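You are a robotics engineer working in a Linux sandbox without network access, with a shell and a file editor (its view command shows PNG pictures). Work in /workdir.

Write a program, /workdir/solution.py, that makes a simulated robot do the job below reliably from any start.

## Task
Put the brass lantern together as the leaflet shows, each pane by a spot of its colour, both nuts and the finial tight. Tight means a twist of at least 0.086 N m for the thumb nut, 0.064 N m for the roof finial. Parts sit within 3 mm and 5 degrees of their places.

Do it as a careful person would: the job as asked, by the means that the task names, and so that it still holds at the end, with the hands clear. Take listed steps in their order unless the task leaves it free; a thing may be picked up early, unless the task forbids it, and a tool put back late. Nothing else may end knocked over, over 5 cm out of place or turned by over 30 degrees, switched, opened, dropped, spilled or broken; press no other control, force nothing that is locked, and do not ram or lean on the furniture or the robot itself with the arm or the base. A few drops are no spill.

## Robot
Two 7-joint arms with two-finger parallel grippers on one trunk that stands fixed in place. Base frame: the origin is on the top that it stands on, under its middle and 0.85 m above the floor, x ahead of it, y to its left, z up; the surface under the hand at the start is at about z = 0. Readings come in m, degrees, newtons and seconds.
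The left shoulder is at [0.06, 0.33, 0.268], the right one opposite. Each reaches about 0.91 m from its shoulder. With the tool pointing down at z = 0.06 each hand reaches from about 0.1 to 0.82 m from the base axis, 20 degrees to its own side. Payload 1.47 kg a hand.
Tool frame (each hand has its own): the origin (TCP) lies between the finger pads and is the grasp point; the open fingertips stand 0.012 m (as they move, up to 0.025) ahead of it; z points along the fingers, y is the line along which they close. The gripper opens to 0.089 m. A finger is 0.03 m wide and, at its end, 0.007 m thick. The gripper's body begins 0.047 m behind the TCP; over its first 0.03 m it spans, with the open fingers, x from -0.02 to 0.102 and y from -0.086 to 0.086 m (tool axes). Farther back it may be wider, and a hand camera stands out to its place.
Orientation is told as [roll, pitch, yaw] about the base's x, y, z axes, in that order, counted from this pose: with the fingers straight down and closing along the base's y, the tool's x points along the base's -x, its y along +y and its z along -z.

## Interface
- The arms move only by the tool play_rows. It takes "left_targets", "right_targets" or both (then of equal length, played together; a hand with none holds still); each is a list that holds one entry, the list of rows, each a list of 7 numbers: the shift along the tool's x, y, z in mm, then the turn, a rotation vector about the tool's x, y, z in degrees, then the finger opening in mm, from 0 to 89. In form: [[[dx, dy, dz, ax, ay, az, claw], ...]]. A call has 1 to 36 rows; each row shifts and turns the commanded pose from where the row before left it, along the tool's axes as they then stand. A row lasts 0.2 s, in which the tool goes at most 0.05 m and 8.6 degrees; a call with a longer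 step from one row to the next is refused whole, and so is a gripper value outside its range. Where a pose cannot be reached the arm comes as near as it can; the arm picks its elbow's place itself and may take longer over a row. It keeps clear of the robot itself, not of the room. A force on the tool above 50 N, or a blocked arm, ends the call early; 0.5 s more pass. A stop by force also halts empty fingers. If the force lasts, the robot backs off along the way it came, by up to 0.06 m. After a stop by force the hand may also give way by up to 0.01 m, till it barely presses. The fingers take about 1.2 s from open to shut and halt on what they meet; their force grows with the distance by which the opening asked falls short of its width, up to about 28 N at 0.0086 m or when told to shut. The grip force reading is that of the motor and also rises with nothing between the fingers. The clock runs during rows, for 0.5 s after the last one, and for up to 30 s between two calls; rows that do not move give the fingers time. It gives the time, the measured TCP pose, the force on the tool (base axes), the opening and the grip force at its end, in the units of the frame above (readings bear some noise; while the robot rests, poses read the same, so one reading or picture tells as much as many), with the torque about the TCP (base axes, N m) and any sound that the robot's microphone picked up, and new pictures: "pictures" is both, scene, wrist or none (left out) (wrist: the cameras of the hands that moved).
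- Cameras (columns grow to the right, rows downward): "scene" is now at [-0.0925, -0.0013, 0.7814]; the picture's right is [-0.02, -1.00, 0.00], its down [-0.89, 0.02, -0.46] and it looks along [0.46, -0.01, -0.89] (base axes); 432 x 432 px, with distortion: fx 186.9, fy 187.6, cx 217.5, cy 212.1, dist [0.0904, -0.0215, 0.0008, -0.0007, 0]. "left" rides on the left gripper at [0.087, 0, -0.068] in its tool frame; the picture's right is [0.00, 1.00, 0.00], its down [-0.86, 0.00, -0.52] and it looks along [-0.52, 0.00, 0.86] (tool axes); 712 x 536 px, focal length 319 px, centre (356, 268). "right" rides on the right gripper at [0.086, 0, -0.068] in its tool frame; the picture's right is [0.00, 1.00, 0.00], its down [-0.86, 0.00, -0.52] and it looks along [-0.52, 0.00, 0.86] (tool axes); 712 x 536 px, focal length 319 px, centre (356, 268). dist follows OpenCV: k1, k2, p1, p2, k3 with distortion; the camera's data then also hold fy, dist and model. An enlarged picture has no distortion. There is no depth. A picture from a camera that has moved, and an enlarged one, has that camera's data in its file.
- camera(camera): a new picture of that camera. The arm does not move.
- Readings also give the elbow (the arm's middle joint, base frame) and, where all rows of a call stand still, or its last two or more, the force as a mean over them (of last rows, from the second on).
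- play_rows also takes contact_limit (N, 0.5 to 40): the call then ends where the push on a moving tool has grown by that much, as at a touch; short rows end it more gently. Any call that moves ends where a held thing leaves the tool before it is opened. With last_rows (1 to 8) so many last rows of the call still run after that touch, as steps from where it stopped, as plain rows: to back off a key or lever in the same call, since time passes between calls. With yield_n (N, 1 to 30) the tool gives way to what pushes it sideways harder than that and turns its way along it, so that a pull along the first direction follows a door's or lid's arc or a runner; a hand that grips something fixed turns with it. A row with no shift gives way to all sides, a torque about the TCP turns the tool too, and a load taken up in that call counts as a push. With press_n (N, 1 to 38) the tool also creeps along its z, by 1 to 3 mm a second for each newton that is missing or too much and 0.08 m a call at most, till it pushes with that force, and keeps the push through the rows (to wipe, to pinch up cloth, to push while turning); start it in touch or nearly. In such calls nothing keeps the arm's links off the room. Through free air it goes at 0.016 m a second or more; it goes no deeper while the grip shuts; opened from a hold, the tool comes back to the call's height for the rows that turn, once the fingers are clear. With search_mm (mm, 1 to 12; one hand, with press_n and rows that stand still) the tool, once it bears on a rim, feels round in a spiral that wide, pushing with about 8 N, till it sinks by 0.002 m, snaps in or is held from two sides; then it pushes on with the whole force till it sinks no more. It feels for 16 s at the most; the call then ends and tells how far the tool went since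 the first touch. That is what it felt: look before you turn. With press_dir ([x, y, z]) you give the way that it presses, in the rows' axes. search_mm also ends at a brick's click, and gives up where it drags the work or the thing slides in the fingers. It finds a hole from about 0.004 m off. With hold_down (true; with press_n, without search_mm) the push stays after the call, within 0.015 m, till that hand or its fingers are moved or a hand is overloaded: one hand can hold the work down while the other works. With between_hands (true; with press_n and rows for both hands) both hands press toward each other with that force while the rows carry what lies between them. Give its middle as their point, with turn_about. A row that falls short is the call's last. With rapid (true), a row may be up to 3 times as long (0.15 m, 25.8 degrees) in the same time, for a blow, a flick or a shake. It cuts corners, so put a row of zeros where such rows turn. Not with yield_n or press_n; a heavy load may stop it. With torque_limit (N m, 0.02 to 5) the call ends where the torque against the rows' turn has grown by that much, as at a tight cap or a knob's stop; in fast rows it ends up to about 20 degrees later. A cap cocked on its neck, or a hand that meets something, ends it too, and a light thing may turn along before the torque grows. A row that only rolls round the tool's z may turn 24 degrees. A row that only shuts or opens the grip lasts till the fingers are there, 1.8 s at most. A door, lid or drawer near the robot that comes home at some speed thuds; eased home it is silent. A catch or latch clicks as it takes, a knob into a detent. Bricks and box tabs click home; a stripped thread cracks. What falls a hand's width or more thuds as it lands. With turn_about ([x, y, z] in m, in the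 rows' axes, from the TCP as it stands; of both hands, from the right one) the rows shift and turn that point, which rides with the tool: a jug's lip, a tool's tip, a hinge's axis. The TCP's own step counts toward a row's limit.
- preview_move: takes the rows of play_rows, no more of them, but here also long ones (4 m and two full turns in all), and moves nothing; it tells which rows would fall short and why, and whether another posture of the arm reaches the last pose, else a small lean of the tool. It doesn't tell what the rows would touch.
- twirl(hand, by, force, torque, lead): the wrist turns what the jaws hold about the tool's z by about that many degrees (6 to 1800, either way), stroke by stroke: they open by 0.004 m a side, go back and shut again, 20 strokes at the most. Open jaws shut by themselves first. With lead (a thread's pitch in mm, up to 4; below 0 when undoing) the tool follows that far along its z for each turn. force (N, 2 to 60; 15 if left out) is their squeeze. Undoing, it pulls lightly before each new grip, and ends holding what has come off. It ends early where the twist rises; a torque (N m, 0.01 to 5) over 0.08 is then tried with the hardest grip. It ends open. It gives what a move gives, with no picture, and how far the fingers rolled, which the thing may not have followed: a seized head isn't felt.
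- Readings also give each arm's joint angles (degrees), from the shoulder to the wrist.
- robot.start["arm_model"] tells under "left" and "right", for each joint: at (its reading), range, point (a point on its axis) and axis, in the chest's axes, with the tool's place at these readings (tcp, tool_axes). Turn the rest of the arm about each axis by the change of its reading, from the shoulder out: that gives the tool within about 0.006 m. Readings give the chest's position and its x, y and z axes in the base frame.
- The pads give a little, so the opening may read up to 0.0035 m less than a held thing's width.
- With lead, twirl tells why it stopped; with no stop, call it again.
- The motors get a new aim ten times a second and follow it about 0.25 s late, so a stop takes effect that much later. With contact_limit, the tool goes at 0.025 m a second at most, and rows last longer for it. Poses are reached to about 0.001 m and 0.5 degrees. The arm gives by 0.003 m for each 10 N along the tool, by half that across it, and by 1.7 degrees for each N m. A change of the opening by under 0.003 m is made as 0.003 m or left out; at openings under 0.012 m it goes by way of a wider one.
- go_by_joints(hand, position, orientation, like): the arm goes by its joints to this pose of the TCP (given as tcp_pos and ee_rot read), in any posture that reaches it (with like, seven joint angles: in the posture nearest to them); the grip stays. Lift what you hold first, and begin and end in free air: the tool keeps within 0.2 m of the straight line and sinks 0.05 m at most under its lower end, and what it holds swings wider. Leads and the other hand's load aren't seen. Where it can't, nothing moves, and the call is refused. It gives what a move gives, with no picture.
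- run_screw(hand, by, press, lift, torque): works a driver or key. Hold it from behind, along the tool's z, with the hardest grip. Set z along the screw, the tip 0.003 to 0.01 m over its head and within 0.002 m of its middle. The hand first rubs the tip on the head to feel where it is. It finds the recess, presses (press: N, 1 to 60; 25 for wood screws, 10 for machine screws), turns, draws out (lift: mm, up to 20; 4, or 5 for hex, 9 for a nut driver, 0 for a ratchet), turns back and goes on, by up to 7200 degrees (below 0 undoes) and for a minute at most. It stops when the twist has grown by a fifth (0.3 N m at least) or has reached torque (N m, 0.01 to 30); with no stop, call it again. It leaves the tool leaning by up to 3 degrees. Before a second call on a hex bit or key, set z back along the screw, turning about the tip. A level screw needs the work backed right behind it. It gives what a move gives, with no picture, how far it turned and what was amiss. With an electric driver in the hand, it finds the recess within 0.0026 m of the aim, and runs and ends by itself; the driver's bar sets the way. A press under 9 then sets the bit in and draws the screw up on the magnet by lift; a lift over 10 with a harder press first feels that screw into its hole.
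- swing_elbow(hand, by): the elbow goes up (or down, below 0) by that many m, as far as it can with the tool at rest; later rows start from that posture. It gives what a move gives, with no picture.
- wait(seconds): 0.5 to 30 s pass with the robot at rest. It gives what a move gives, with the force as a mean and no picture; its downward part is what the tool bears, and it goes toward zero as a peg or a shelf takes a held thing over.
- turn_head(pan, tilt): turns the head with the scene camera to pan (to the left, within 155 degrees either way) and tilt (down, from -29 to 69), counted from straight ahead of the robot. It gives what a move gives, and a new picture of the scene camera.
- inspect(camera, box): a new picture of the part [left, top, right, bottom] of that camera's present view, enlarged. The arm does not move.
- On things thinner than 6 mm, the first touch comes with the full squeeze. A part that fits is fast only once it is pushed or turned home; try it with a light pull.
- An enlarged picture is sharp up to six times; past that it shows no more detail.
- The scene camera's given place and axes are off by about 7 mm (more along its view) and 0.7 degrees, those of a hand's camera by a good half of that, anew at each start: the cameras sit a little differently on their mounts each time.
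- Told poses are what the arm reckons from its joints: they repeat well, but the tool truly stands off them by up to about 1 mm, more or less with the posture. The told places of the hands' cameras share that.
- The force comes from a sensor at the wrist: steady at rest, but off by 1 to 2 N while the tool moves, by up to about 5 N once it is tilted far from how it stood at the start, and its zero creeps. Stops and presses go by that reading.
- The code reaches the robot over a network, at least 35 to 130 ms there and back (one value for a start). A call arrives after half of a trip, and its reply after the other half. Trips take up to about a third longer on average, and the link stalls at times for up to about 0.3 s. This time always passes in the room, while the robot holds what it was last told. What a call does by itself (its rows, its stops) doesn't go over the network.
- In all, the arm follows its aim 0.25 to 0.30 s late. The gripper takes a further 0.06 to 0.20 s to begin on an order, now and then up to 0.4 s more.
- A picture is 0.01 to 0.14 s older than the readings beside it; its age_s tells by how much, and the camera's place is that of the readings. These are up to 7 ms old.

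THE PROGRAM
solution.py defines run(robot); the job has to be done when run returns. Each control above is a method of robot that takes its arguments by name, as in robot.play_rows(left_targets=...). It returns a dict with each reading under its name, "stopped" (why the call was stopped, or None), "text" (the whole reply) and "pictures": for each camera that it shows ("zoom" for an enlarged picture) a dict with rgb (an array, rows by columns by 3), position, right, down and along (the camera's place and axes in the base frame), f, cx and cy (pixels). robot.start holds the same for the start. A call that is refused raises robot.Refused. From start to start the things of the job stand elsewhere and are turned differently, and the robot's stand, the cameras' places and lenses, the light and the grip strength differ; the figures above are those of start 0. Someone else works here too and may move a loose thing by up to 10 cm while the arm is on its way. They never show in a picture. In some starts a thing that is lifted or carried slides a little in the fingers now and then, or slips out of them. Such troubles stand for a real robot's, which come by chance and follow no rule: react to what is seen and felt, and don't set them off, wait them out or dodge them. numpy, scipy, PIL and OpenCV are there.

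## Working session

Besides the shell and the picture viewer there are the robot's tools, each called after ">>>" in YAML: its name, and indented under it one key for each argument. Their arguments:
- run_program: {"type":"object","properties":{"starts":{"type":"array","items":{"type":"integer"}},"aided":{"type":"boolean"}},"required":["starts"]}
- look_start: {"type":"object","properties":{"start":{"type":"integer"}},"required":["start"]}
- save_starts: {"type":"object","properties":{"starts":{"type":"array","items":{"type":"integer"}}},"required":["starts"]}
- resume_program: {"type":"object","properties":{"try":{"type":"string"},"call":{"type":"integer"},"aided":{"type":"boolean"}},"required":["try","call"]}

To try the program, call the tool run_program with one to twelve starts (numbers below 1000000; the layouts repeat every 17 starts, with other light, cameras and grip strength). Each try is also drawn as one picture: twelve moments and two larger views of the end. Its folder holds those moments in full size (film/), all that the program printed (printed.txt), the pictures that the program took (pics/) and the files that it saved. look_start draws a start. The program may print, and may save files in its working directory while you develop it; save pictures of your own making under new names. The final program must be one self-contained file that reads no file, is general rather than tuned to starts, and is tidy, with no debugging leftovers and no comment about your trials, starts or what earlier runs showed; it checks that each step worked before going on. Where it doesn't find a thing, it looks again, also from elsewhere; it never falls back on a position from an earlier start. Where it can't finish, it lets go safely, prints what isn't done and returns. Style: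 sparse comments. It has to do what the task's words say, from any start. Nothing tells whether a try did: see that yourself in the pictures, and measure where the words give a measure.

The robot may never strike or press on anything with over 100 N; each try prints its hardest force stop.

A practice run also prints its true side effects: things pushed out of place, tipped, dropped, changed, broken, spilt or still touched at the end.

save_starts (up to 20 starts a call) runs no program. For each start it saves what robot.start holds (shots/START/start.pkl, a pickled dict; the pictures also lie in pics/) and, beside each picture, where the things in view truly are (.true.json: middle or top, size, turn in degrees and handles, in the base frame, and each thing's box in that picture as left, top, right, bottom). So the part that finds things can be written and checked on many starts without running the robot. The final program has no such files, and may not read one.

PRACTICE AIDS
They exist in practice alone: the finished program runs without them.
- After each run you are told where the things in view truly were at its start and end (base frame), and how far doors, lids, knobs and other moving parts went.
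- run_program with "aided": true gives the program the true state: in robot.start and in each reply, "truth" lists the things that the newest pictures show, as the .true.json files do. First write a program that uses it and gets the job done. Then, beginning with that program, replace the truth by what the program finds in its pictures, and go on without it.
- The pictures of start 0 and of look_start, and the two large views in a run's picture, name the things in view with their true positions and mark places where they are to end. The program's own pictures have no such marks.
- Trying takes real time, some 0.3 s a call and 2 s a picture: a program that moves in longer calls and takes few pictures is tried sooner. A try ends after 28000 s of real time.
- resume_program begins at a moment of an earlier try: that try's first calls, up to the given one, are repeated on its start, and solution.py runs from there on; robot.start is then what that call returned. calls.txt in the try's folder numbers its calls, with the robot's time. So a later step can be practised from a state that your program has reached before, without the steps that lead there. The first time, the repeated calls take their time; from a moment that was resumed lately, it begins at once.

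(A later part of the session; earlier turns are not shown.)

```bash
cd /workdir && ls -R runs/003_start0 | head -50; head -8 runs/003_start0/printed.txt; cat runs/003_start0/calls.txt; python3 -c "
from PIL import Image
import glob,numpy as np
f=sorted(glob.glob('runs/003_start0/pics/*zoom*.png'))
print(f)
ims=[np.array(Image.open(x).convert('RGB')) for x in f[:4]]
Image.fromarray(np.vstack([np.hstack(ims[:2]),np.hstack(ims[2:4])])).save('pics/a.png')
"
```

```text
runs/003_start0:
calls.txt
film
film.png
pics
printed.txt
solution.py

runs/003_start0/film:
00_0s.png
01_0s.png
02_0s.png
03_0s.png
04_0s.png
05_0s.png
06_2s.png
07_2s.png
08_2s.png
09_2s.png
10_2s.png
11_2s.png

runs/003_start0/pics:
000_left.json
000_left.png
000_right.json
000_right.png
000_scene.json
000_scene.png
001_zoom.json
001_zoom.png
002_zoom.json
002_zoom.png
003_zoom.json
003_zoom.png
004_zoom.json
004_zoom.png
005_zoom.json
005_zoom.png
007_left.json
007_left.png
008_zoom.json
008_zoom.png
/workdir/runs/003_start0 3.13.15 (main, Aug  5 2026, 12:25:43) [GCC 15.3.0] ['.link', 'solution.py', 'printed.txt', 'pics']
True
['Refused', 'start']
{'name': 'lantern base', 'centre': [0.292, 0.015, 0.075], 'size': [0.162, 0.14, 0.126], 'yaw': -90.0, 'tilt': 0, 'foot_top_z': [0.012, 0.138]}
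{'name': 'candle cup', 'centre': [0.212, 0.14, 0.024], 'size': [0.034, 0.034, 0.024], 'yaw': -90.0, 'tilt': 0, 'foot_top_z': [0.012, 0.036]}
{'name': 'short candle', 'centre': [0.362, 0.338, 0.037], 'size': [0.022, 0.022, 0.05], 'yaw': 38.0, 'tilt': 0, 'foot_top_z': [0.012, 0.062]}
{'name': 'lantern column', 'centre': [0.207, 0.345, 0.05], 'size': [0.015, 0.015, 0.075], 'yaw': -90.0, 'tilt': 0, 'foot_top_z': [0.012, 0.087]}
{'name': 'lantern column', 'centre': [0.207, 0.3, 0.05], 'size': [0.015, 0.015, 0.075], 'yaw': -90.0, 'tilt': 0, 'foot_top_z': [0.012, 0.087]}
1 0.1 s inspect
2 0.1 s inspect
3 0.1 s inspect
4 0.2 s inspect
5 0.3 s inspect
6 1.8 s go_by_joints
7 1.9 s camera
8 1.9 s inspect
['runs/003_start0/pics/001_zoom.png', 'runs/003_start0/pics/002_zoom.png', 'runs/003_start0/pics/003_zoom.png', 'runs/003_start0/pics/004_zoom.png', 'runs/003_start0/pics/005_zoom.png', 'runs/003_start0/pics/008_zoom.png']
```

View /workdir/pics/a.png

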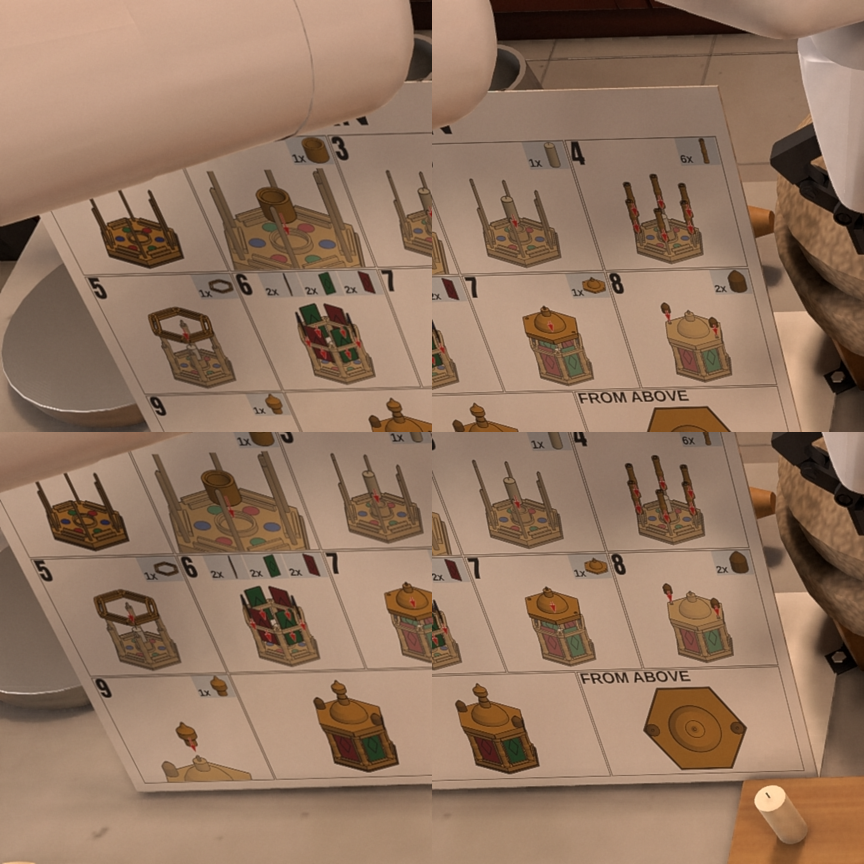

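View /workdir/runs/003_start0/pics/007_left.png

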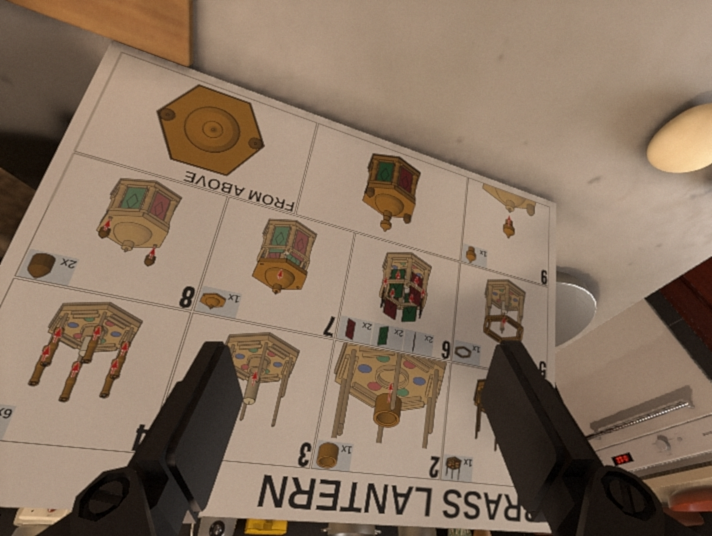

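View /workdir/runs/003_start0/film.png

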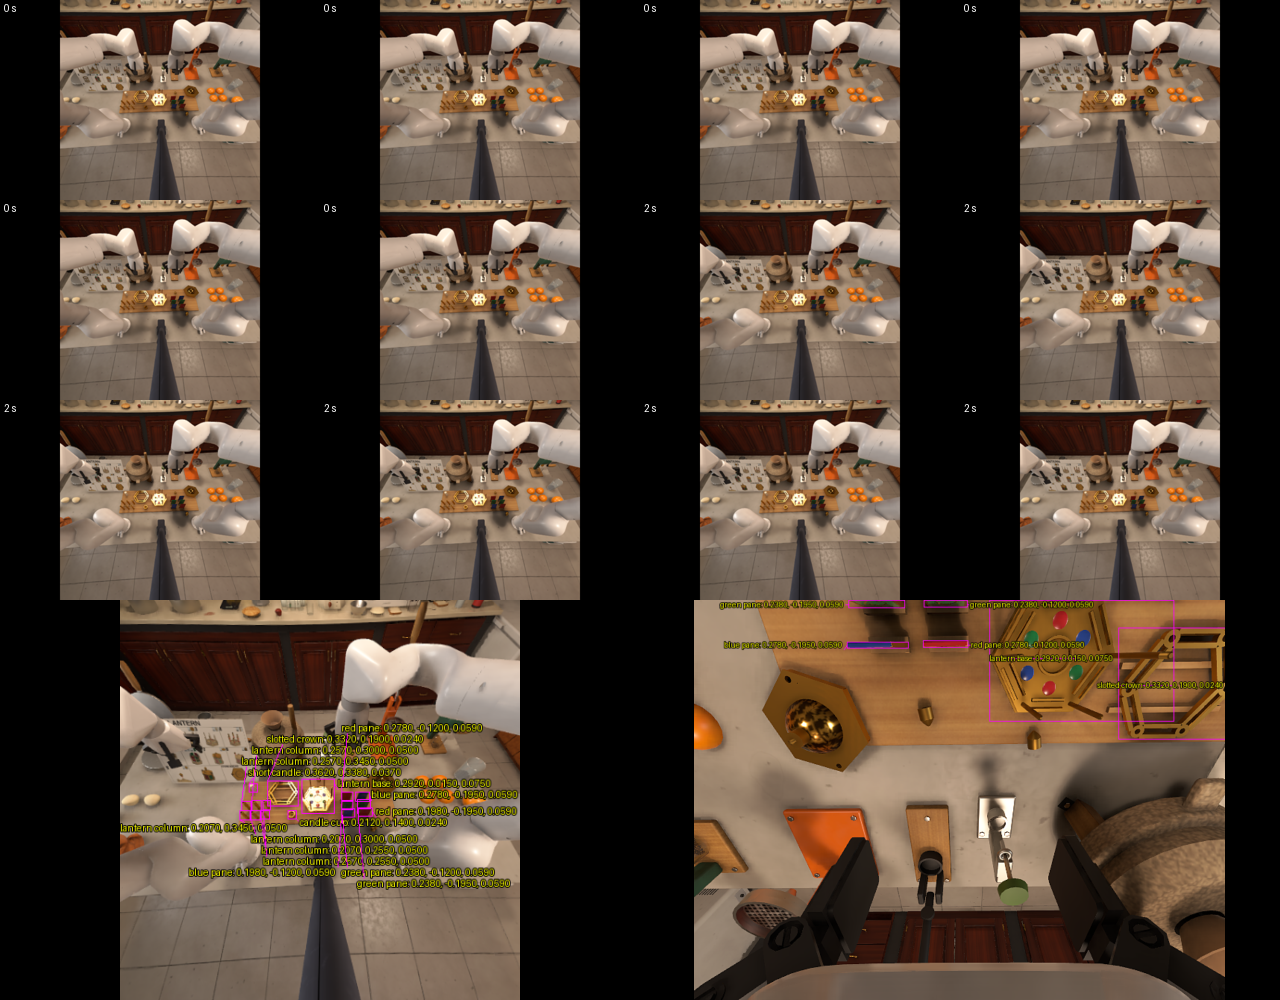

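```bash
cd /workdir && cat > dev/lib0.py <<'EOF'
import numpy as np, cv2, pickle
from scipy.spatial.transform import Rotation as Rot
DOWN = np.diag([-1., 1., -1.])
def rot(yaw=0., pitch=0., roll=0.):
    return Rot.from_euler('xyz', [roll, pitch, yaw], degrees=True).as_matrix() @ DOWN
def rpy(R):
    return Rot.from_matrix(R @ DOWN).as_euler('xyz', degrees=True)
def project(pic, P):
    d = np.asarray(P, float) - pic['position']
    z = d @ pic['along']
    return np.stack([pic['cx'] + pic['f'] * (d @ pic['right']) / z, pic['cy'] + pic.get('fy', pic['f']) * (d @ pic['down']) / z], -1)
class Hand:
    def __init__(s, robot, name):
        s.robot, s.name = robot, name
        s.take(robot.start); s.claw = 89
    def take(s, r):
        s.r = r
        s.p = np.array(r[s.name + '_tcp_pos'], float)
        a = r[s.name + '_ee_rot']; s.R = rot(a[2], a[1], a[0])
        s.w = r[s.name + '_width']; s.F = np.array(r[s.name + '_ft_force']); s.M = np.array(r[s.name + '_moment'])
        s.q = r[s.name + '_joint angles']
        return r
    def rows(s, rows, **k):
        return s.take(s.robot.play_rows(**{s.name + '_targets': [[list(map(float, x)) for x in rows]]}, **k))
    def path(s, p, R, step=.035, turn=7.):
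        p0, R0 = s.p, s.R
        rv = Rot.from_matrix(R0.T @ R).as_rotvec()
        n = max(1, int(np.ceil(max(np.linalg.norm(p - p0) / step, np.degrees(np.linalg.norm(rv)) / turn))))
        out = []
        for i in range(n):
            Ri = R0 @ Rot.from_rotvec(rv * i / n).as_matrix()
            out.append([*(Ri.T @ (p - p0) / n * 1000), *np.degrees(rv / n), s.claw])
        return out
    def move(s, p, R=None, step=.035, **k):
        rows = s.path(np.array(p, float), s.R if R is None else R, step)
        for i in range(0, len(rows), 36):
            r = s.rows(rows[i:i + 36], **k)
            if r['stopped']: print('stopped', r['stopped']); break
        return r
    def joints(s, p, R, **k):
        return s.take(s.robot.go_by_joints(hand=s.name, position=list(map(float, p)), orientation=list(map(float, rpy(R))), **k))
    def grip(s, w):
        s.claw = w
        return s.rows([[0] * 6 + [w]])
    def viewpose(s, target, dist, yaw, pitch):
        R = rot(yaw, pitch)
        c = np.array(target) - dist * (R @ [-.516, 0, .857])
        return c - R @ [.087, 0, -.068], R
    def cam(s):
        R = s.R
        return dict(position=s.p + R @ [.087, 0, -.068], right=R[:, 1], down=R @ [-.857, 0, -.516], along=R @ [-.516, 0, .857], f=319, cx=356, cy=268)
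    def zoom(s, P, size):
        c = s.cam(); u = project(c, P); h = 319 * size / ((np.array(P) - c['position']) @ c['along']) / 2
        box = [u[0] - h * 1.328, u[1] - h, u[0] + h * 1.328, u[1] + h]
        box = [int(np.clip(b, 0, m)) for b, m in zip(box, [712, 536] * 2)]
        return s.robot.inspect(camera=s.name, box=box)['pictures']['zoom']
    def pic(s):
        return s.robot.camera(camera=s.name)['pictures'][s.name]
    def show(s, tag=''):
        print(tag, s.name, s.r['t'], s.p.round(4), rpy(s.R).round(1), 'w', s.w, 'F', s.F, 'M', s.M, s.q, s.r['stopped'])
EOF
cat > solution.py <<'EOF'
import sys; sys.path.insert(0,'/workdir/dev')
from lib0 import *
from PIL import Image
def sv(n,p): 
    Image.fromarray(p['rgb']).save(n+'.png'); pickle.dump(p,open(n+'.pkl','wb'))
def run(robot):
    L,Rr=Hand(robot,'left'),Hand(robot,'right')
    L.joints([0.40,0.52,0.25], rot(20,-15))
    for i,b in enumerate([[310,330,520,490],[90,160,330,320],[240,200,440,350],[340,140,560,330],[0,270,300,470]]):
        sv(f'leaf{i}',robot.inspect(camera='left',box=b)['pictures']['zoom'])
    def look(H,n,t,d,yaw,pitch,size):
        p,R=H.viewpose(t,d,yaw,pitch)
        H.move(p,R); H.show(n)
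        sv(n,H.zoom(t,size))
    L.move([0.33,0.3,0.3],rot(0,0))
    look(L,'col_top',[.232,.3,.05],.25,0,31,.13)
    look(L,'crown_top',[.332,.19,.028],.25,0,31,.16)
    look(L,'cup_top',[.212,.14,.03],.25,0,31,.09)
    look(L,'crown_side',[.332,.19,.028],.25,0,-10,.14)
    look(L,'cup_side',[.212,.14,.03],.25,-60,0,.09)
    look(L,'col_side',[.257,.3,.05],.25,-80,-15,.12)
    L.move([0.33,0.3,0.3],rot(0,0))
    look(Rr,'base_top',[.292,.015,.02],.28,0,31,.18)
    look(Rr,'base_side',[.292,.015,.06],.28,40,-10,.2)
    look(Rr,'pane_top',[.238,-.157,.05],.28,0,31,.16)
    look(Rr,'pane_side',[.238,-.157,.05],.28,50,-10,.16)
    look(Rr,'roof_top',[.36,-.29,.03],.25,0,31,.18)
    sv('wide',Rr.pic())
    look(Rr,'roof_side',[.36,-.29,.03],.25,-30,-15,.15)
    look(Rr,'nut_side',[.36,-.14,.02],.2,60,-15,.06)
    Rr.move([0.33,-0.2,0.3],rot(0,0))
    sv('scene',robot.camera(camera='scene')['pictures']['scene'])
EOF
```

```text
(no output)
```

>>> run_program:
  starts: [0]

```text
start 0: the program ran to its end; ended at 45 s after 37 calls; force stops 0; side effects: none; picture: runs/004_start0/film.png
truly, at the start (base frame, m): lantern base middle [0.292, 0.015, 0.075], turned -90.0 degrees; candle cup middle [0.212, 0.14, 0.024], turned -90.0 degrees; short candle middle [0.362, 0.338, 0.037], turned 38.0 degrees; lantern column middle [0.207, 0.345, 0.05], turned -90.0 degrees; lantern column middle [0.207, 0.3, 0.05], turned -90.0 degrees; lantern column middle [0.207, 0.255, 0.05], turned -90.0 degrees; lantern column middle [0.257, 0.345, 0.05], turned -90.0 degrees; lantern column middle [0.257, 0.3, 0.05], turned -90.0 degrees; lantern column middle [0.257, 0.255, 0.05], turned -90.0 degrees; slotted crown middle [0.332, 0.19, 0.024], turned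 -90.0 degrees; red pane middle [0.198, -0.195, 0.059], turned -90.0 degrees; green pane middle [0.238, -0.12, 0.059], turned -90.0 degrees; blue pane middle [0.278, -0.195, 0.059], turned -90.0 degrees; red pane middle [0.278, -0.12, 0.059], turned -90.0 degrees; green pane middle [0.238, -0.195, 0.059], turned -90.0 degrees; blue pane middle [0.198, -0.12, 0.059], turned -90.0 degrees
truly, at the end (base frame, m): lantern base middle [0.292, 0.015, 0.075], turned -90.0 degrees; candle cup middle [0.212, 0.14, 0.024], turned -90.0 degrees; short candle middle [0.362, 0.338, 0.037], turned 38.0 degrees; lantern column middle [0.207, 0.345, 0.05], turned -90.0 degrees; lantern column middle [0.207, 0.3, 0.05], turned -90.0 degrees; lantern column middle [0.207, 0.255, 0.05], turned -90.0 degrees; lantern column middle [0.257, 0.345, 0.05], turned -90.0 degrees; lantern column middle [0.257, 0.3, 0.05], turned -90.0 degrees; lantern column middle [0.257, 0.255, 0.05], turned -90.0 degrees; slotted crown middle [0.332, 0.19, 0.024], turned -90.0 degrees; red pane middle [0.198, -0.195, 0.059], turned -90.0 degrees; green pane middle [0.238, -0.12, 0.059], turned -90.0 degrees; blue pane middle [0.278, -0.195, 0.059], turned -90.0 degrees; red pane middle [0.278, -0.12, 0.059], turned -90.0 degrees; green pane middle [0.238, -0.195, 0.059], turned -90.0 degrees; blue pane middle [0.198, -0.12, 0.059], turned -90.0 degrees
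col_top left 7.0 [0.2706 0.3009 0.197 ] [-0.2 30.9 -0.2] w 0.0888 F [-0.4 -0.2  0.7] M [ 0.02 -0.09 -0.02] [53.1, -30.6, -43.5, 142.7, -10.6, 91.0, -158.1] None
crown_top left 9.2 [0.372  0.1888 0.1748] [ 0.1 31.1 -0.2] w 0.0888 F [-0.2 -0.7  0.7] M [ 0.08 -0.07 -0.04] [64.0, 5.2, -47.0, 121.3, 11.9, 85.6, -168.3] None
cup_top left 11.2 [0.2506 0.1407 0.1765] [ 0.1 31.  -0. ] w 0.0888 F [-0.4 -0.4  0.6] M [ 0.04 -0.09 -0.03] [70.7, -17.6, -37.3, 140.7, 7.6, 78.9, -146.1] None
crown_side left 13.3 [0.266  0.1899 0.1648] [ -0.1 -10.    0.2] w 0.0888 F [-0.5  0.1  0. ] M [ 0.   -0.08  0.  ] [53.8, -53.5, -15.5, 169.2, -22.9, 57.9, -124.8] None
cup_side left 16.1 [0.1908 0.1762 0.1759] [ -0.1   0.1 -59.8] w 0.0888 F [ 0.  -0.2 -0.1] M [ 0.02 -0.01  0.01] [81.9, -65.4, -29.0, 166.7, -26.7, 77.3, -164.5] None
col_side left 17.8 [0.2184 0.2799 0.1795] [ -0.9  -7.9 -70.1] w 0.0888 F [-0.4 -0.6  0. ] M [ 0.08 -0.06  0.02] [84.6, -116.1, -42.0, 167.6, -46.9, 116.9, -175.5] None
base_top right 22.5 [0.3316 0.0157 0.1972] [ 0.1 31.   0.1] w 0.0888 F [-0.6 -0.2  0.6] M [ 0.02 -0.08 -0.04] [52.7, 14.4, -12.8, 104.9, 22.4, 86.5, -147.0] None
base_side right 25.6 [ 0.2259 -0.0414  0.2196] [ -0.2 -10.   40.2] w 0.0888 F [ 0.  -0.1 -0.1] M [-0.01  0.   -0.01] [63.1, -34.2, -0.7, 151.6, -5.4, 53.5, -154.8] None
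pane_top right 28.3 [ 0.2764 -0.1575  0.2271] [ 0.2 30.9 -0.3] w 0.0888 F [-0.5 -0.3 -0.2] M [ 0.02 -0.05 -0.03] [50.9, -15.9, -22.4, 132.5, 9.5, 89.2, -151.4] None
pane_side right 31.3 [ 0.1997 -0.211   0.212 ] [ 2.7 -2.6 40.9] w 0.0888 F [ 0.1 -0.1  0.1] M [ 0.    0.   -0.01] [60.7, -71.8, -17.7, 165.7, -15.0, 82.2, -164.8] None
roof_top right 34.3 [ 0.3991 -0.2898  0.177 ] [ 0.1 31.  -0. ] w 0.0888 F [-0.6 -0.3 -0.4] M [ 0.03 -0.04 -0.04] [113.9, -15.9, -104.4, 119.4, -8.6, 87.5, -164.1] None
roof_side right 38.2 [ 0.2918 -0.2509  0.161 ] [ -0.3 -15.1 -29.8] w 0.0888 F [0.1 0.  0.2] M [-0.01  0.02  0.  ] [50.6, -56.3, -21.6, 169.8, -36.2, 63.5, -96.4] None
nut_side right 42.2 [ 0.3392 -0.1768  0.1154] [ -0.  -15.1  60.2] w 0.0888 F [-0.1 -0.2  0. ] M [ 0.01 -0.02  0.01] [81.8, -54.4, -66.9, 162.8, -58.8, 47.3, -175.5] None
```

```bash
cd /workdir && cat > dev/mont.py <<'EOF'
import sys, numpy as np
from PIL import Image, ImageDraw
def mont(files, out, cols=2, w=712):
    ims=[Image.open(f).convert('RGB') if isinstance(f,str) else Image.fromarray(f) for f in files]
    ims=[i.resize((w,int(i.height*w/i.width)),Image.LANCZOS) if i.width!=w else i for i in ims]
    h=max(i.height for i in ims); rows=(len(ims)+cols-1)//cols
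    M=Image.new('RGB',(w*cols,h*rows))
    for k,i in enumerate(ims):
        M.paste(i,(k%cols*w,k//cols*h))
        if isinstance(files[k],str): ImageDraw.Draw(M).text((k%cols*w+3,k//cols*h+3),'/'.join(files[k].split('/')[-1:])[:-4],fill=(0,255,255))
    M.save(out)
if __name__=='__main__':
    mont(sys.argv[3:],'/workdir/pics/a.png',int(sys.argv[1]),int(sys.argv[2]))
EOF
cd runs/004_start0 && python3 ../../dev/mont.py 2 712 leaf0.png leaf1.png leaf2.png leaf3.png && cp ../../pics/a.png ../../pics/b.png && python3 ../../dev/mont.py 2 712 base_top.png base_side.png crown_top.png crown_side.png && cp ../../pics/a.png ../../pics/c.png && python3 ../../dev/mont.py 2 712 col_top.png col_side.png cup_top.png cup_side.png && cp ../../pics/a.png ../../pics/d.png && python3 ../../dev/mont.py 2 712 pane_top.png pane_side.png roof_top.png roof_side.png nut_side.png wide.png
```

```text
(no output)
```

View /workdir/pics/b.png

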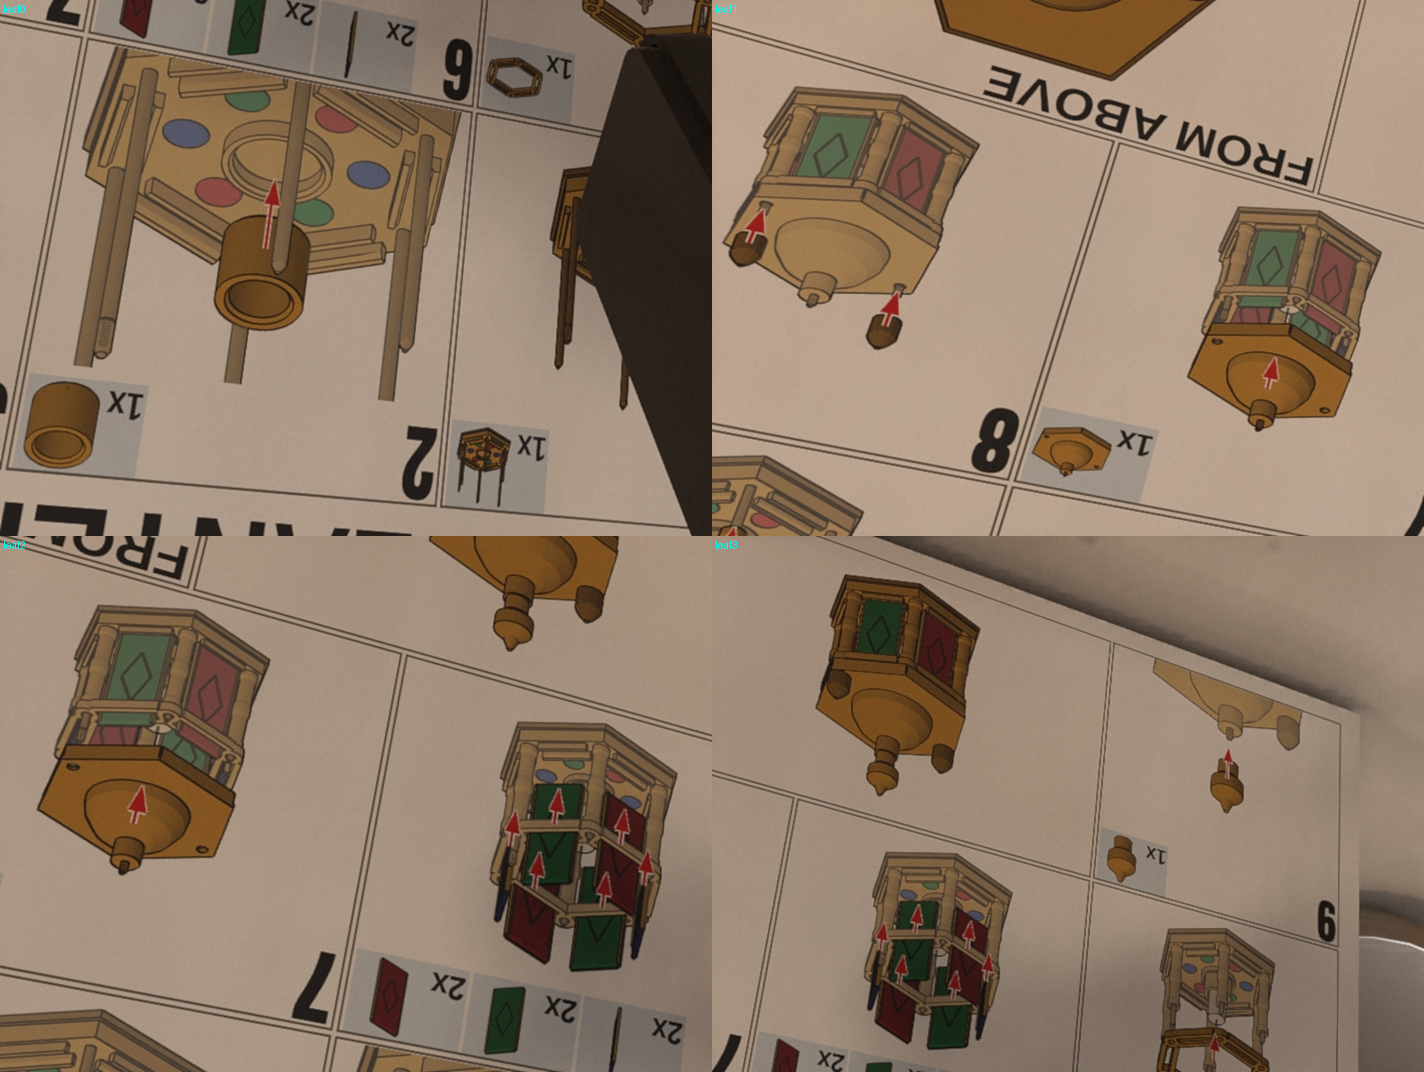

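View /workdir/pics/c.png

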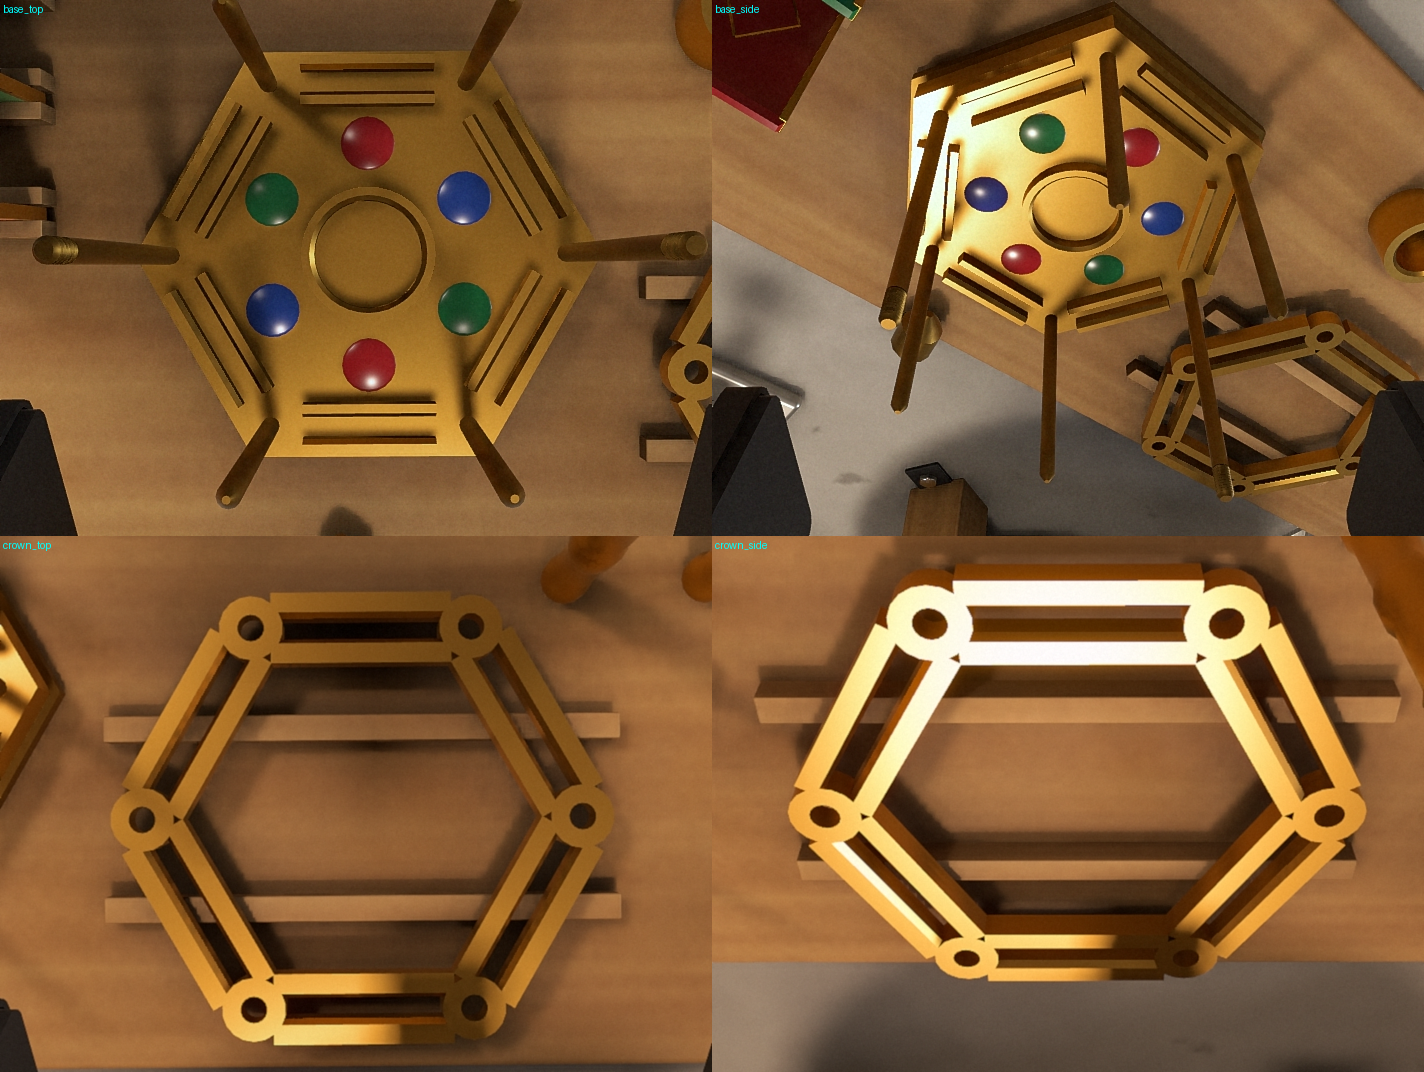

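View /workdir/pics/d.png

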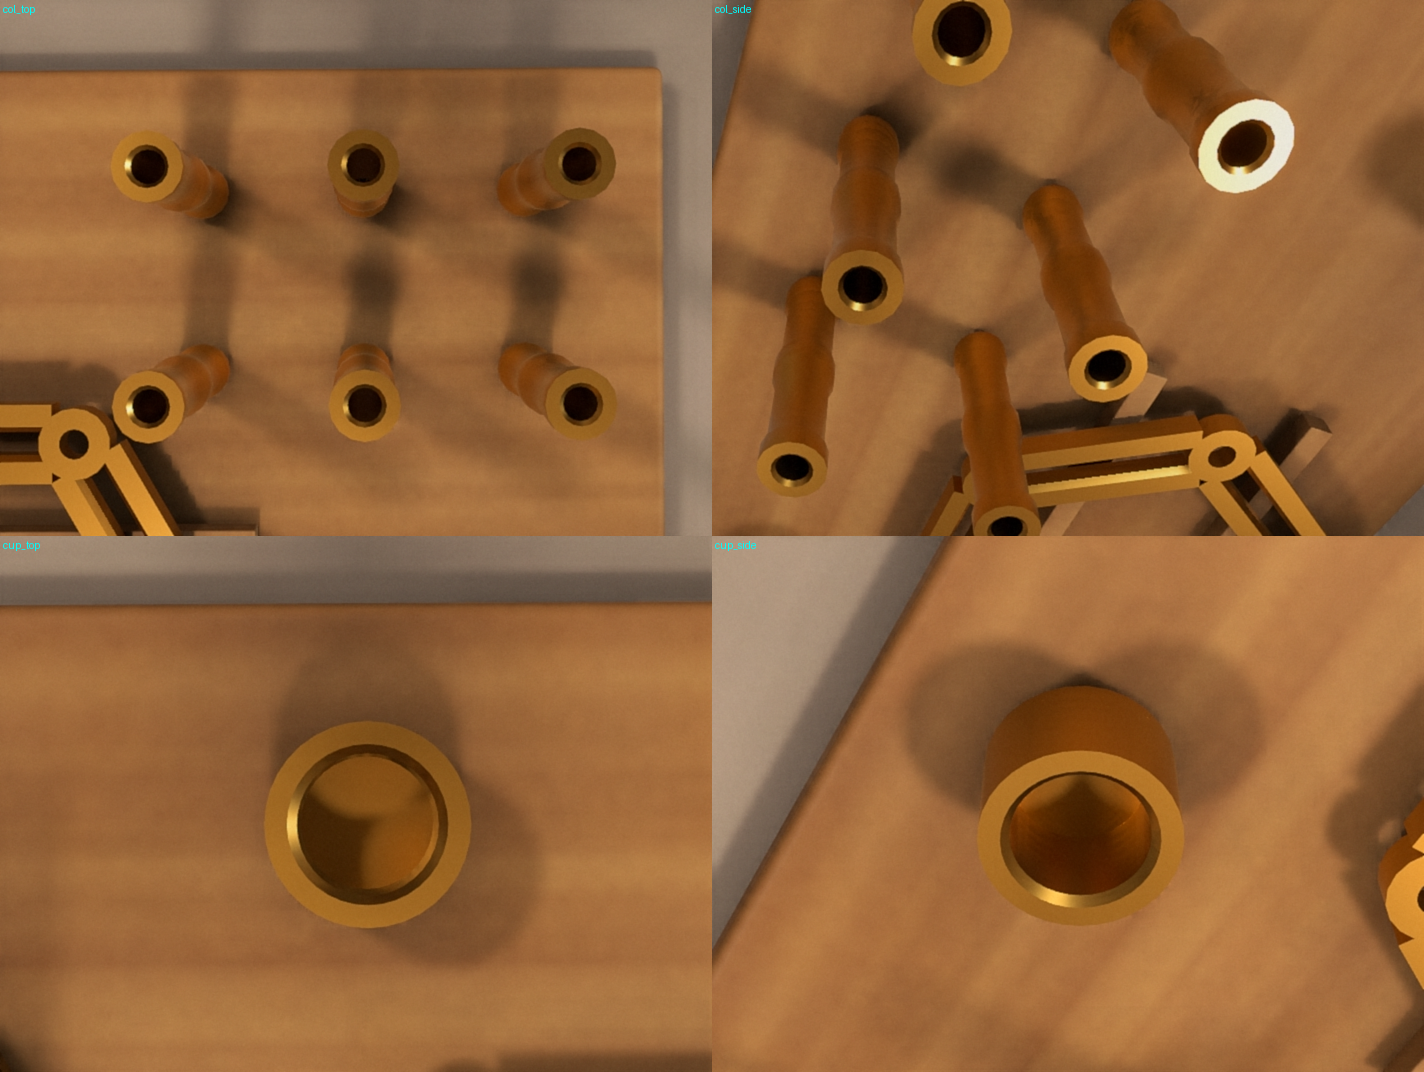

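View /workdir/pics/a.png

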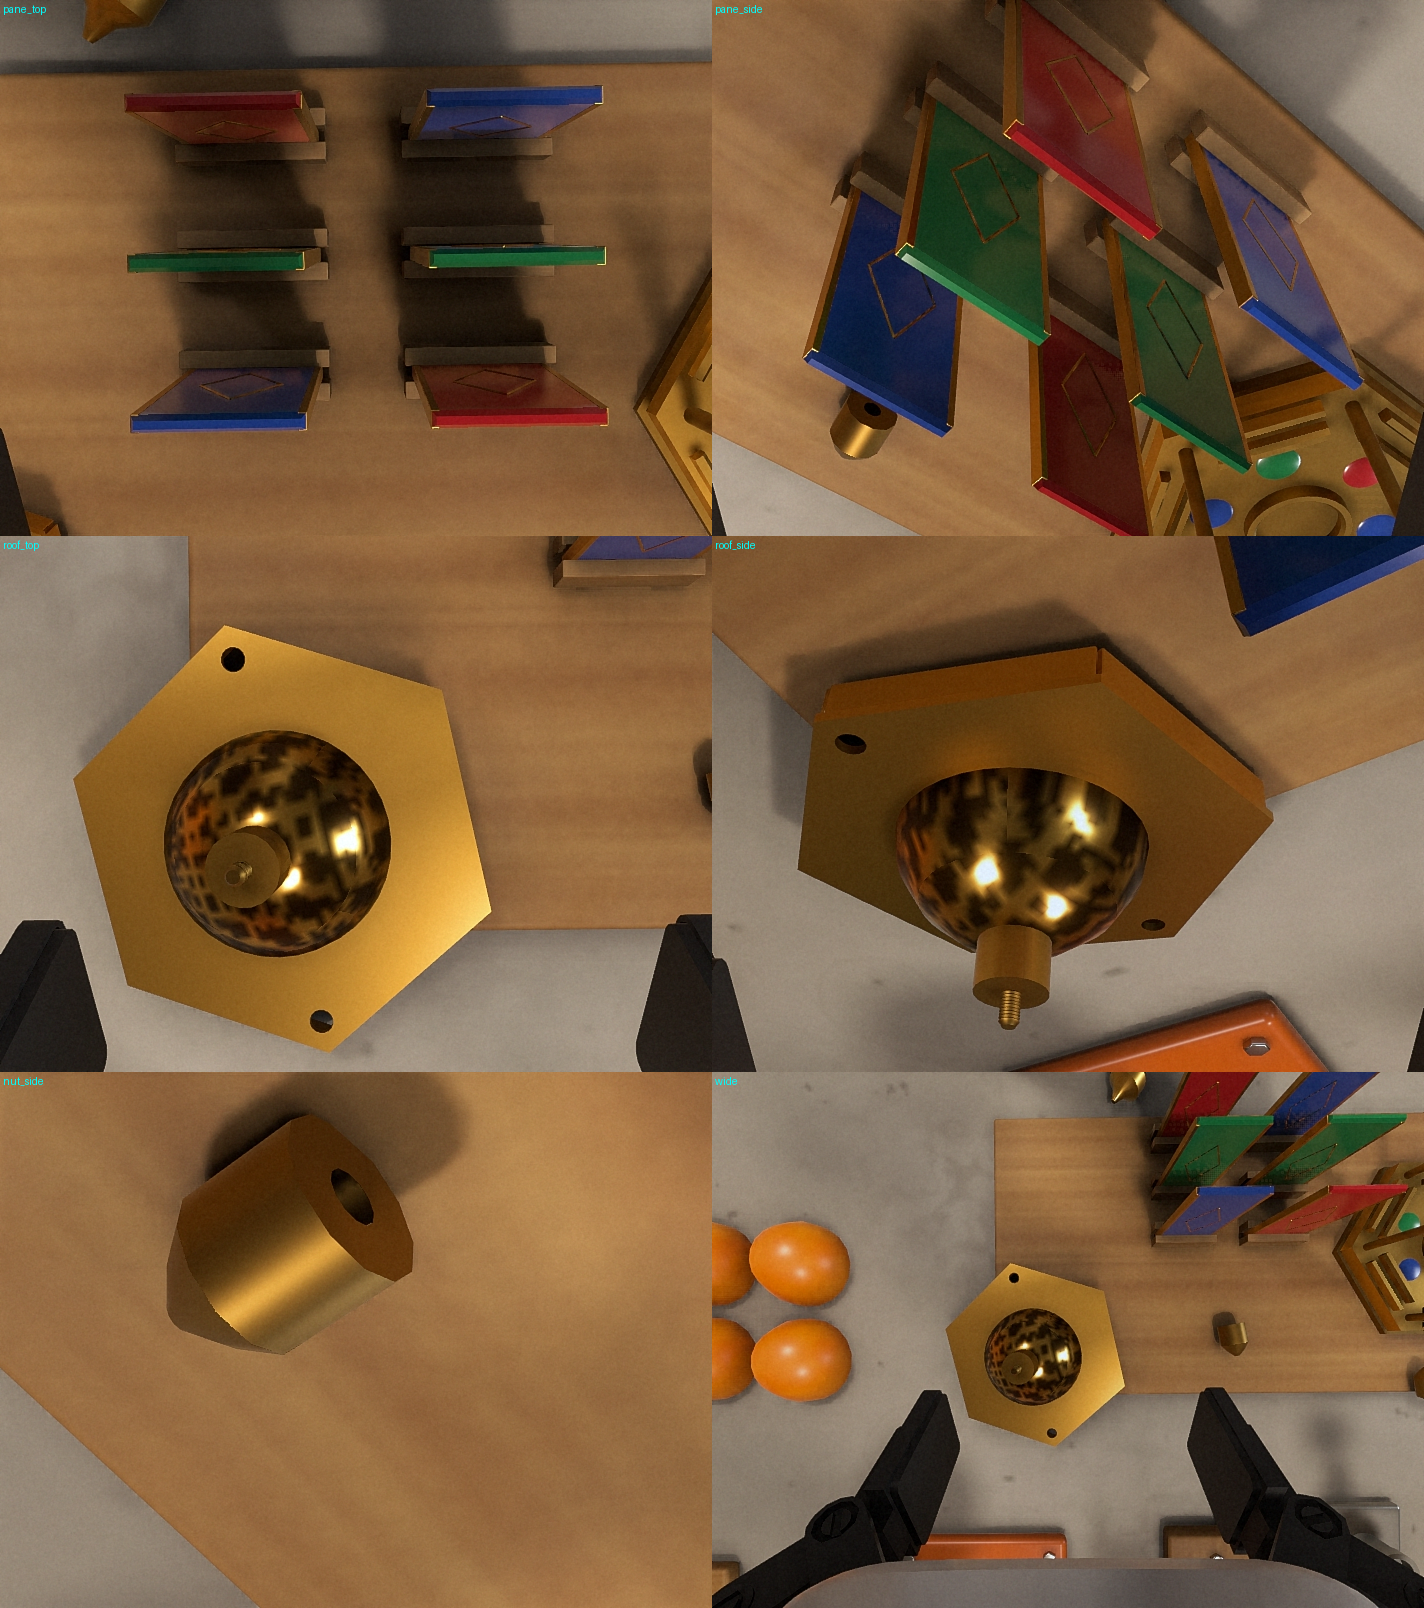

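```bash
cd /workdir && python3 -c "
import pickle
for s in range(17):
    d=pickle.load(open(f'shots/{s}/start.pkl','rb'))
    import sys; sys.path.insert(0,'dev')
    from lib0 import *
    o=[]
    for h in ['left','right']:
        p=d['pictures'][h]; a=d[h+'_ee_rot']; R=rot(a[2],a[1],a[0])
        o.append((p['f'],p['cx'],p['cy'],p.get('dist'),p['rgb'].shape[:2],(R.T@(p['position']-d[h+'_tcp_pos'])).round(4).tolist(),(R.T@p['along']).round(3).tolist()))
    if s<6: print(s,o,d['pictures']['scene']['f'])
"
cat > solution.py <<'EOF'
import sys; sys.path.insert(0,'/workdir/dev')
from lib0 import *
from PIL import Image
def sv(n,p,H=None): 
    Image.fromarray(p['rgb']).save(n+'.png'); p=dict(p); p['r']={k:v for k,v in H.r.items() if k!='pictures'} if H else None; pickle.dump(p,open(n+'.pkl','wb'))
def run(robot):
    L,Rr=Hand(robot,'left'),Hand(robot,'right')
    Rr.move([0.36,-0.2,0.30],rot(-90)); 
    p,R=L.viewpose([0.36,-0.15,0.34],.35,-90,-58.9)
    L.joints(p,R); L.show()
    Rr.move([0.36,-0.15,0.28],rot(0)); 
    sv('g0',L.zoom([0.36,-0.15,0.34],.25),Rr)
    Rr.move([0.36,-0.15,0.28],rot(-90)); 
    sv('g1',L.zoom([0.36,-0.15,0.34],.25),Rr)
    Rr.grip(34); Rr.show()
    sv('g2',L.zoom([0.36,-0.15,0.34],.25),Rr)
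    Rr.move([0.36,-0.15,0.28],rot(-270+120)); 
    Rr.move([0.36,-0.15,0.28],rot(-270)); Rr.show()
    sv('g3',L.zoom([0.36,-0.15,0.34],.25),Rr)
    sv('g4',L.zoom([0.36,-0.15,0.28],.08),Rr)
    Rr.move([0.36,-0.15,0.28],rot(-180)); Rr.show()
    sv('g5',L.zoom([0.36,-0.15,0.28],.08),Rr)
EOF
```

```text
0 [(318.6, 356.0, 268.0, None, (536, 712), [0.0868, 0.0008, -0.0679], [-0.516, -0.001, 0.856]), (318.6, 356.0, 268.0, None, (536, 712), [0.087, 0.0, -0.067], [-0.516, -0.001, 0.856])] 186.9
1 [(318.6, 356.0, 268.0, None, (536, 712), [0.0865, -0.0013, -0.0676], [-0.517, 0.0, 0.856]), (318.6, 356.0, 268.0, None, (536, 712), [0.0859, 0.0001, -0.0666], [-0.517, -0.0, 0.856])] 195.7
2 [(318.6, 356.0, 268.0, None, (536, 712), [0.0877, -0.0008, -0.0671], [-0.517, -0.0, 0.856]), (318.6, 356.0, 268.0, None, (536, 712), [0.0865, -0.0002, -0.0668], [-0.517, -0.001, 0.856])] 200.3
3 [(318.6, 356.0, 268.0, None, (536, 712), [0.0858, 0.0005, -0.0677], [-0.517, -0.001, 0.856]), (318.6, 356.0, 268.0, None, (536, 712), [0.0867, 0.0004, -0.0668], [-0.517, -0.001, 0.856])] 163.2
4 [(318.6, 356.0, 268.0, None, (536, 712), [0.0853, 0.0003, -0.0677], [-0.517, -0.0, 0.856]), (318.6, 356.0, 268.0, None, (536, 712), [0.0864, 0.0004, -0.0671], [-0.517, 0.0, 0.856])] 163.0
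5 [(318.6, 356.0, 268.0, None, (536, 712), [0.0878, 0.0003, -0.0677], [-0.517, -0.0, 0.856]), (318.6, 356.0, 268.0, None, (536, 712), [0.0869, -0.0002, -0.067], [-0.517, 0.0, 0.856])] 182.9
```

>>> run_program:
  starts: [0]

```text
start 0: the program ran to its end; ended at 28 s after 14 calls; force stops 0; side effects: none; picture: runs/005_start0/film.png
truly, at the start (base frame, m): lantern base middle [0.292, 0.015, 0.075], turned -90.0 degrees; candle cup middle [0.212, 0.14, 0.024], turned -90.0 degrees; short candle middle [0.362, 0.338, 0.037], turned 38.0 degrees; lantern column middle [0.207, 0.345, 0.05], turned -90.0 degrees; lantern column middle [0.207, 0.3, 0.05], turned -90.0 degrees; lantern column middle [0.207, 0.255, 0.05], turned -90.0 degrees; lantern column middle [0.257, 0.345, 0.05], turned -90.0 degrees; lantern column middle [0.257, 0.3, 0.05], turned -90.0 degrees; lantern column middle [0.257, 0.255, 0.05], turned -90.0 degrees; slotted crown middle [0.332, 0.19, 0.024], turned -90.0 degrees; red pane middle [0.198, -0.195, 0.059], turned -90.0 degrees; green pane middle [0.238, -0.12, 0.059], turned -90.0 degrees; blue pane middle [0.278, -0.195, 0.059], turned -90.0 degrees; red pane middle [0.278, -0.12, 0.059], turned -90.0 degrees; green pane middle [0.238, -0.195, 0.059], turned -90.0 degrees; blue pane middle [0.198, -0.12, 0.059], turned -90.0 degrees
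truly, at the end (base frame, m): lantern base middle [0.292, 0.015, 0.075], turned -90.0 degrees; candle cup middle [0.212, 0.14, 0.024], turned -90.0 degrees; short candle middle [0.362, 0.338, 0.037], turned 38.0 degrees; lantern column middle [0.207, 0.345, 0.05], turned -90.0 degrees; lantern column middle [0.207, 0.3, 0.05], turned -90.0 degrees; lantern column middle [0.207, 0.255, 0.05], turned -90.0 degrees; lantern column middle [0.257, 0.345, 0.05], turned -90.0 degrees; lantern column middle [0.257, 0.3, 0.05], turned -90.0 degrees; lantern column middle [0.257, 0.255, 0.05], turned -90.0 degrees; slotted crown middle [0.332, 0.19, 0.024], turned -90.0 degrees; red pane middle [0.198, -0.195, 0.059], turned -90.0 degrees; green pane middle [0.238, -0.12, 0.059], turned -90.0 degrees; blue pane middle [0.278, -0.195, 0.059], turned -90.0 degrees; red pane middle [0.278, -0.12, 0.059], turned -90.0 degrees; green pane middle [0.238, -0.195, 0.059], turned -90.0 degrees; blue pane middle [0.198, -0.12, 0.059], turned -90.0 degrees
 left 8.5 [0.3601 0.0972 0.3795] [  0.1 -58.9 -90. ] w 0.0888 F [-0.3  0.3  0.1] M [-0.02 -0.03  0.03] [-1.2, -34.9, 6.0, 140.4, 64.0, 79.6, 77.9] None
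 right 17.0 [ 0.3596 -0.1505  0.279 ] [  0.   -0.2 -90.2] w 0.034 F [-0.1 -0.2 -0.1] M [ 0.02 -0.01 -0.01] [35.2, -25.0, -3.6, 132.6, -1.7, 72.5, -57.2] None
 right 24.0 [ 0.3601 -0.1498  0.2801] [-0.2 -0.3 90.2] w 0.034 F [ 0.1  0.  -0.1] M [-0.01  0.01 -0.01] [1.2, -28.1, 24.6, 132.4, 12.0, 73.5, 109.6] None
 right 27.8 [ 0.3601 -0.1502  0.2802] [   0.     0.  -179.9] w 0.034 F [-0.1 -0.2  0. ] M [ 0.01 -0.01  0.  ] [18.0, -25.5, 10.9, 132.3, 4.8, 72.8, 26.3] None
```

```bash
cd /workdir/runs/005_start0 && python3 - <<'EOF'
import sys; sys.path.insert(0,'/workdir/dev')
from lib0 import *
from mont import mont
out=[]
for i in range(6):
    p=pickle.load(open(f'g{i}.pkl','rb')); r=p['r']; im=p['rgb'].copy()
    a=r['right_ee_rot']; R=rot(a[2],a[1],a[0]); t=np.array(r['right_tcp_pos'])
    ax=1 if i in(0,5) else 0
    ax=0 if i in (0,5) else 1
    st=20 if i<4 else 10
    for u in range(-120,121,st):
        for z in range(-160,41,st):
            v=np.zeros(3); v[ax]=u/1000; v[2]=z/1000
            x,y=project(p,t+R@v)
            cv2.circle(im,(int(x),int(y)),3 if (u==0 and z==0) else 1,(255,0,0) if (u==0 or z==0) else (0,255,0),-1)
    out.append(im)
mont(out,'/workdir/pics/a.png',2,712)
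EOF
```

```text
(no output)
```

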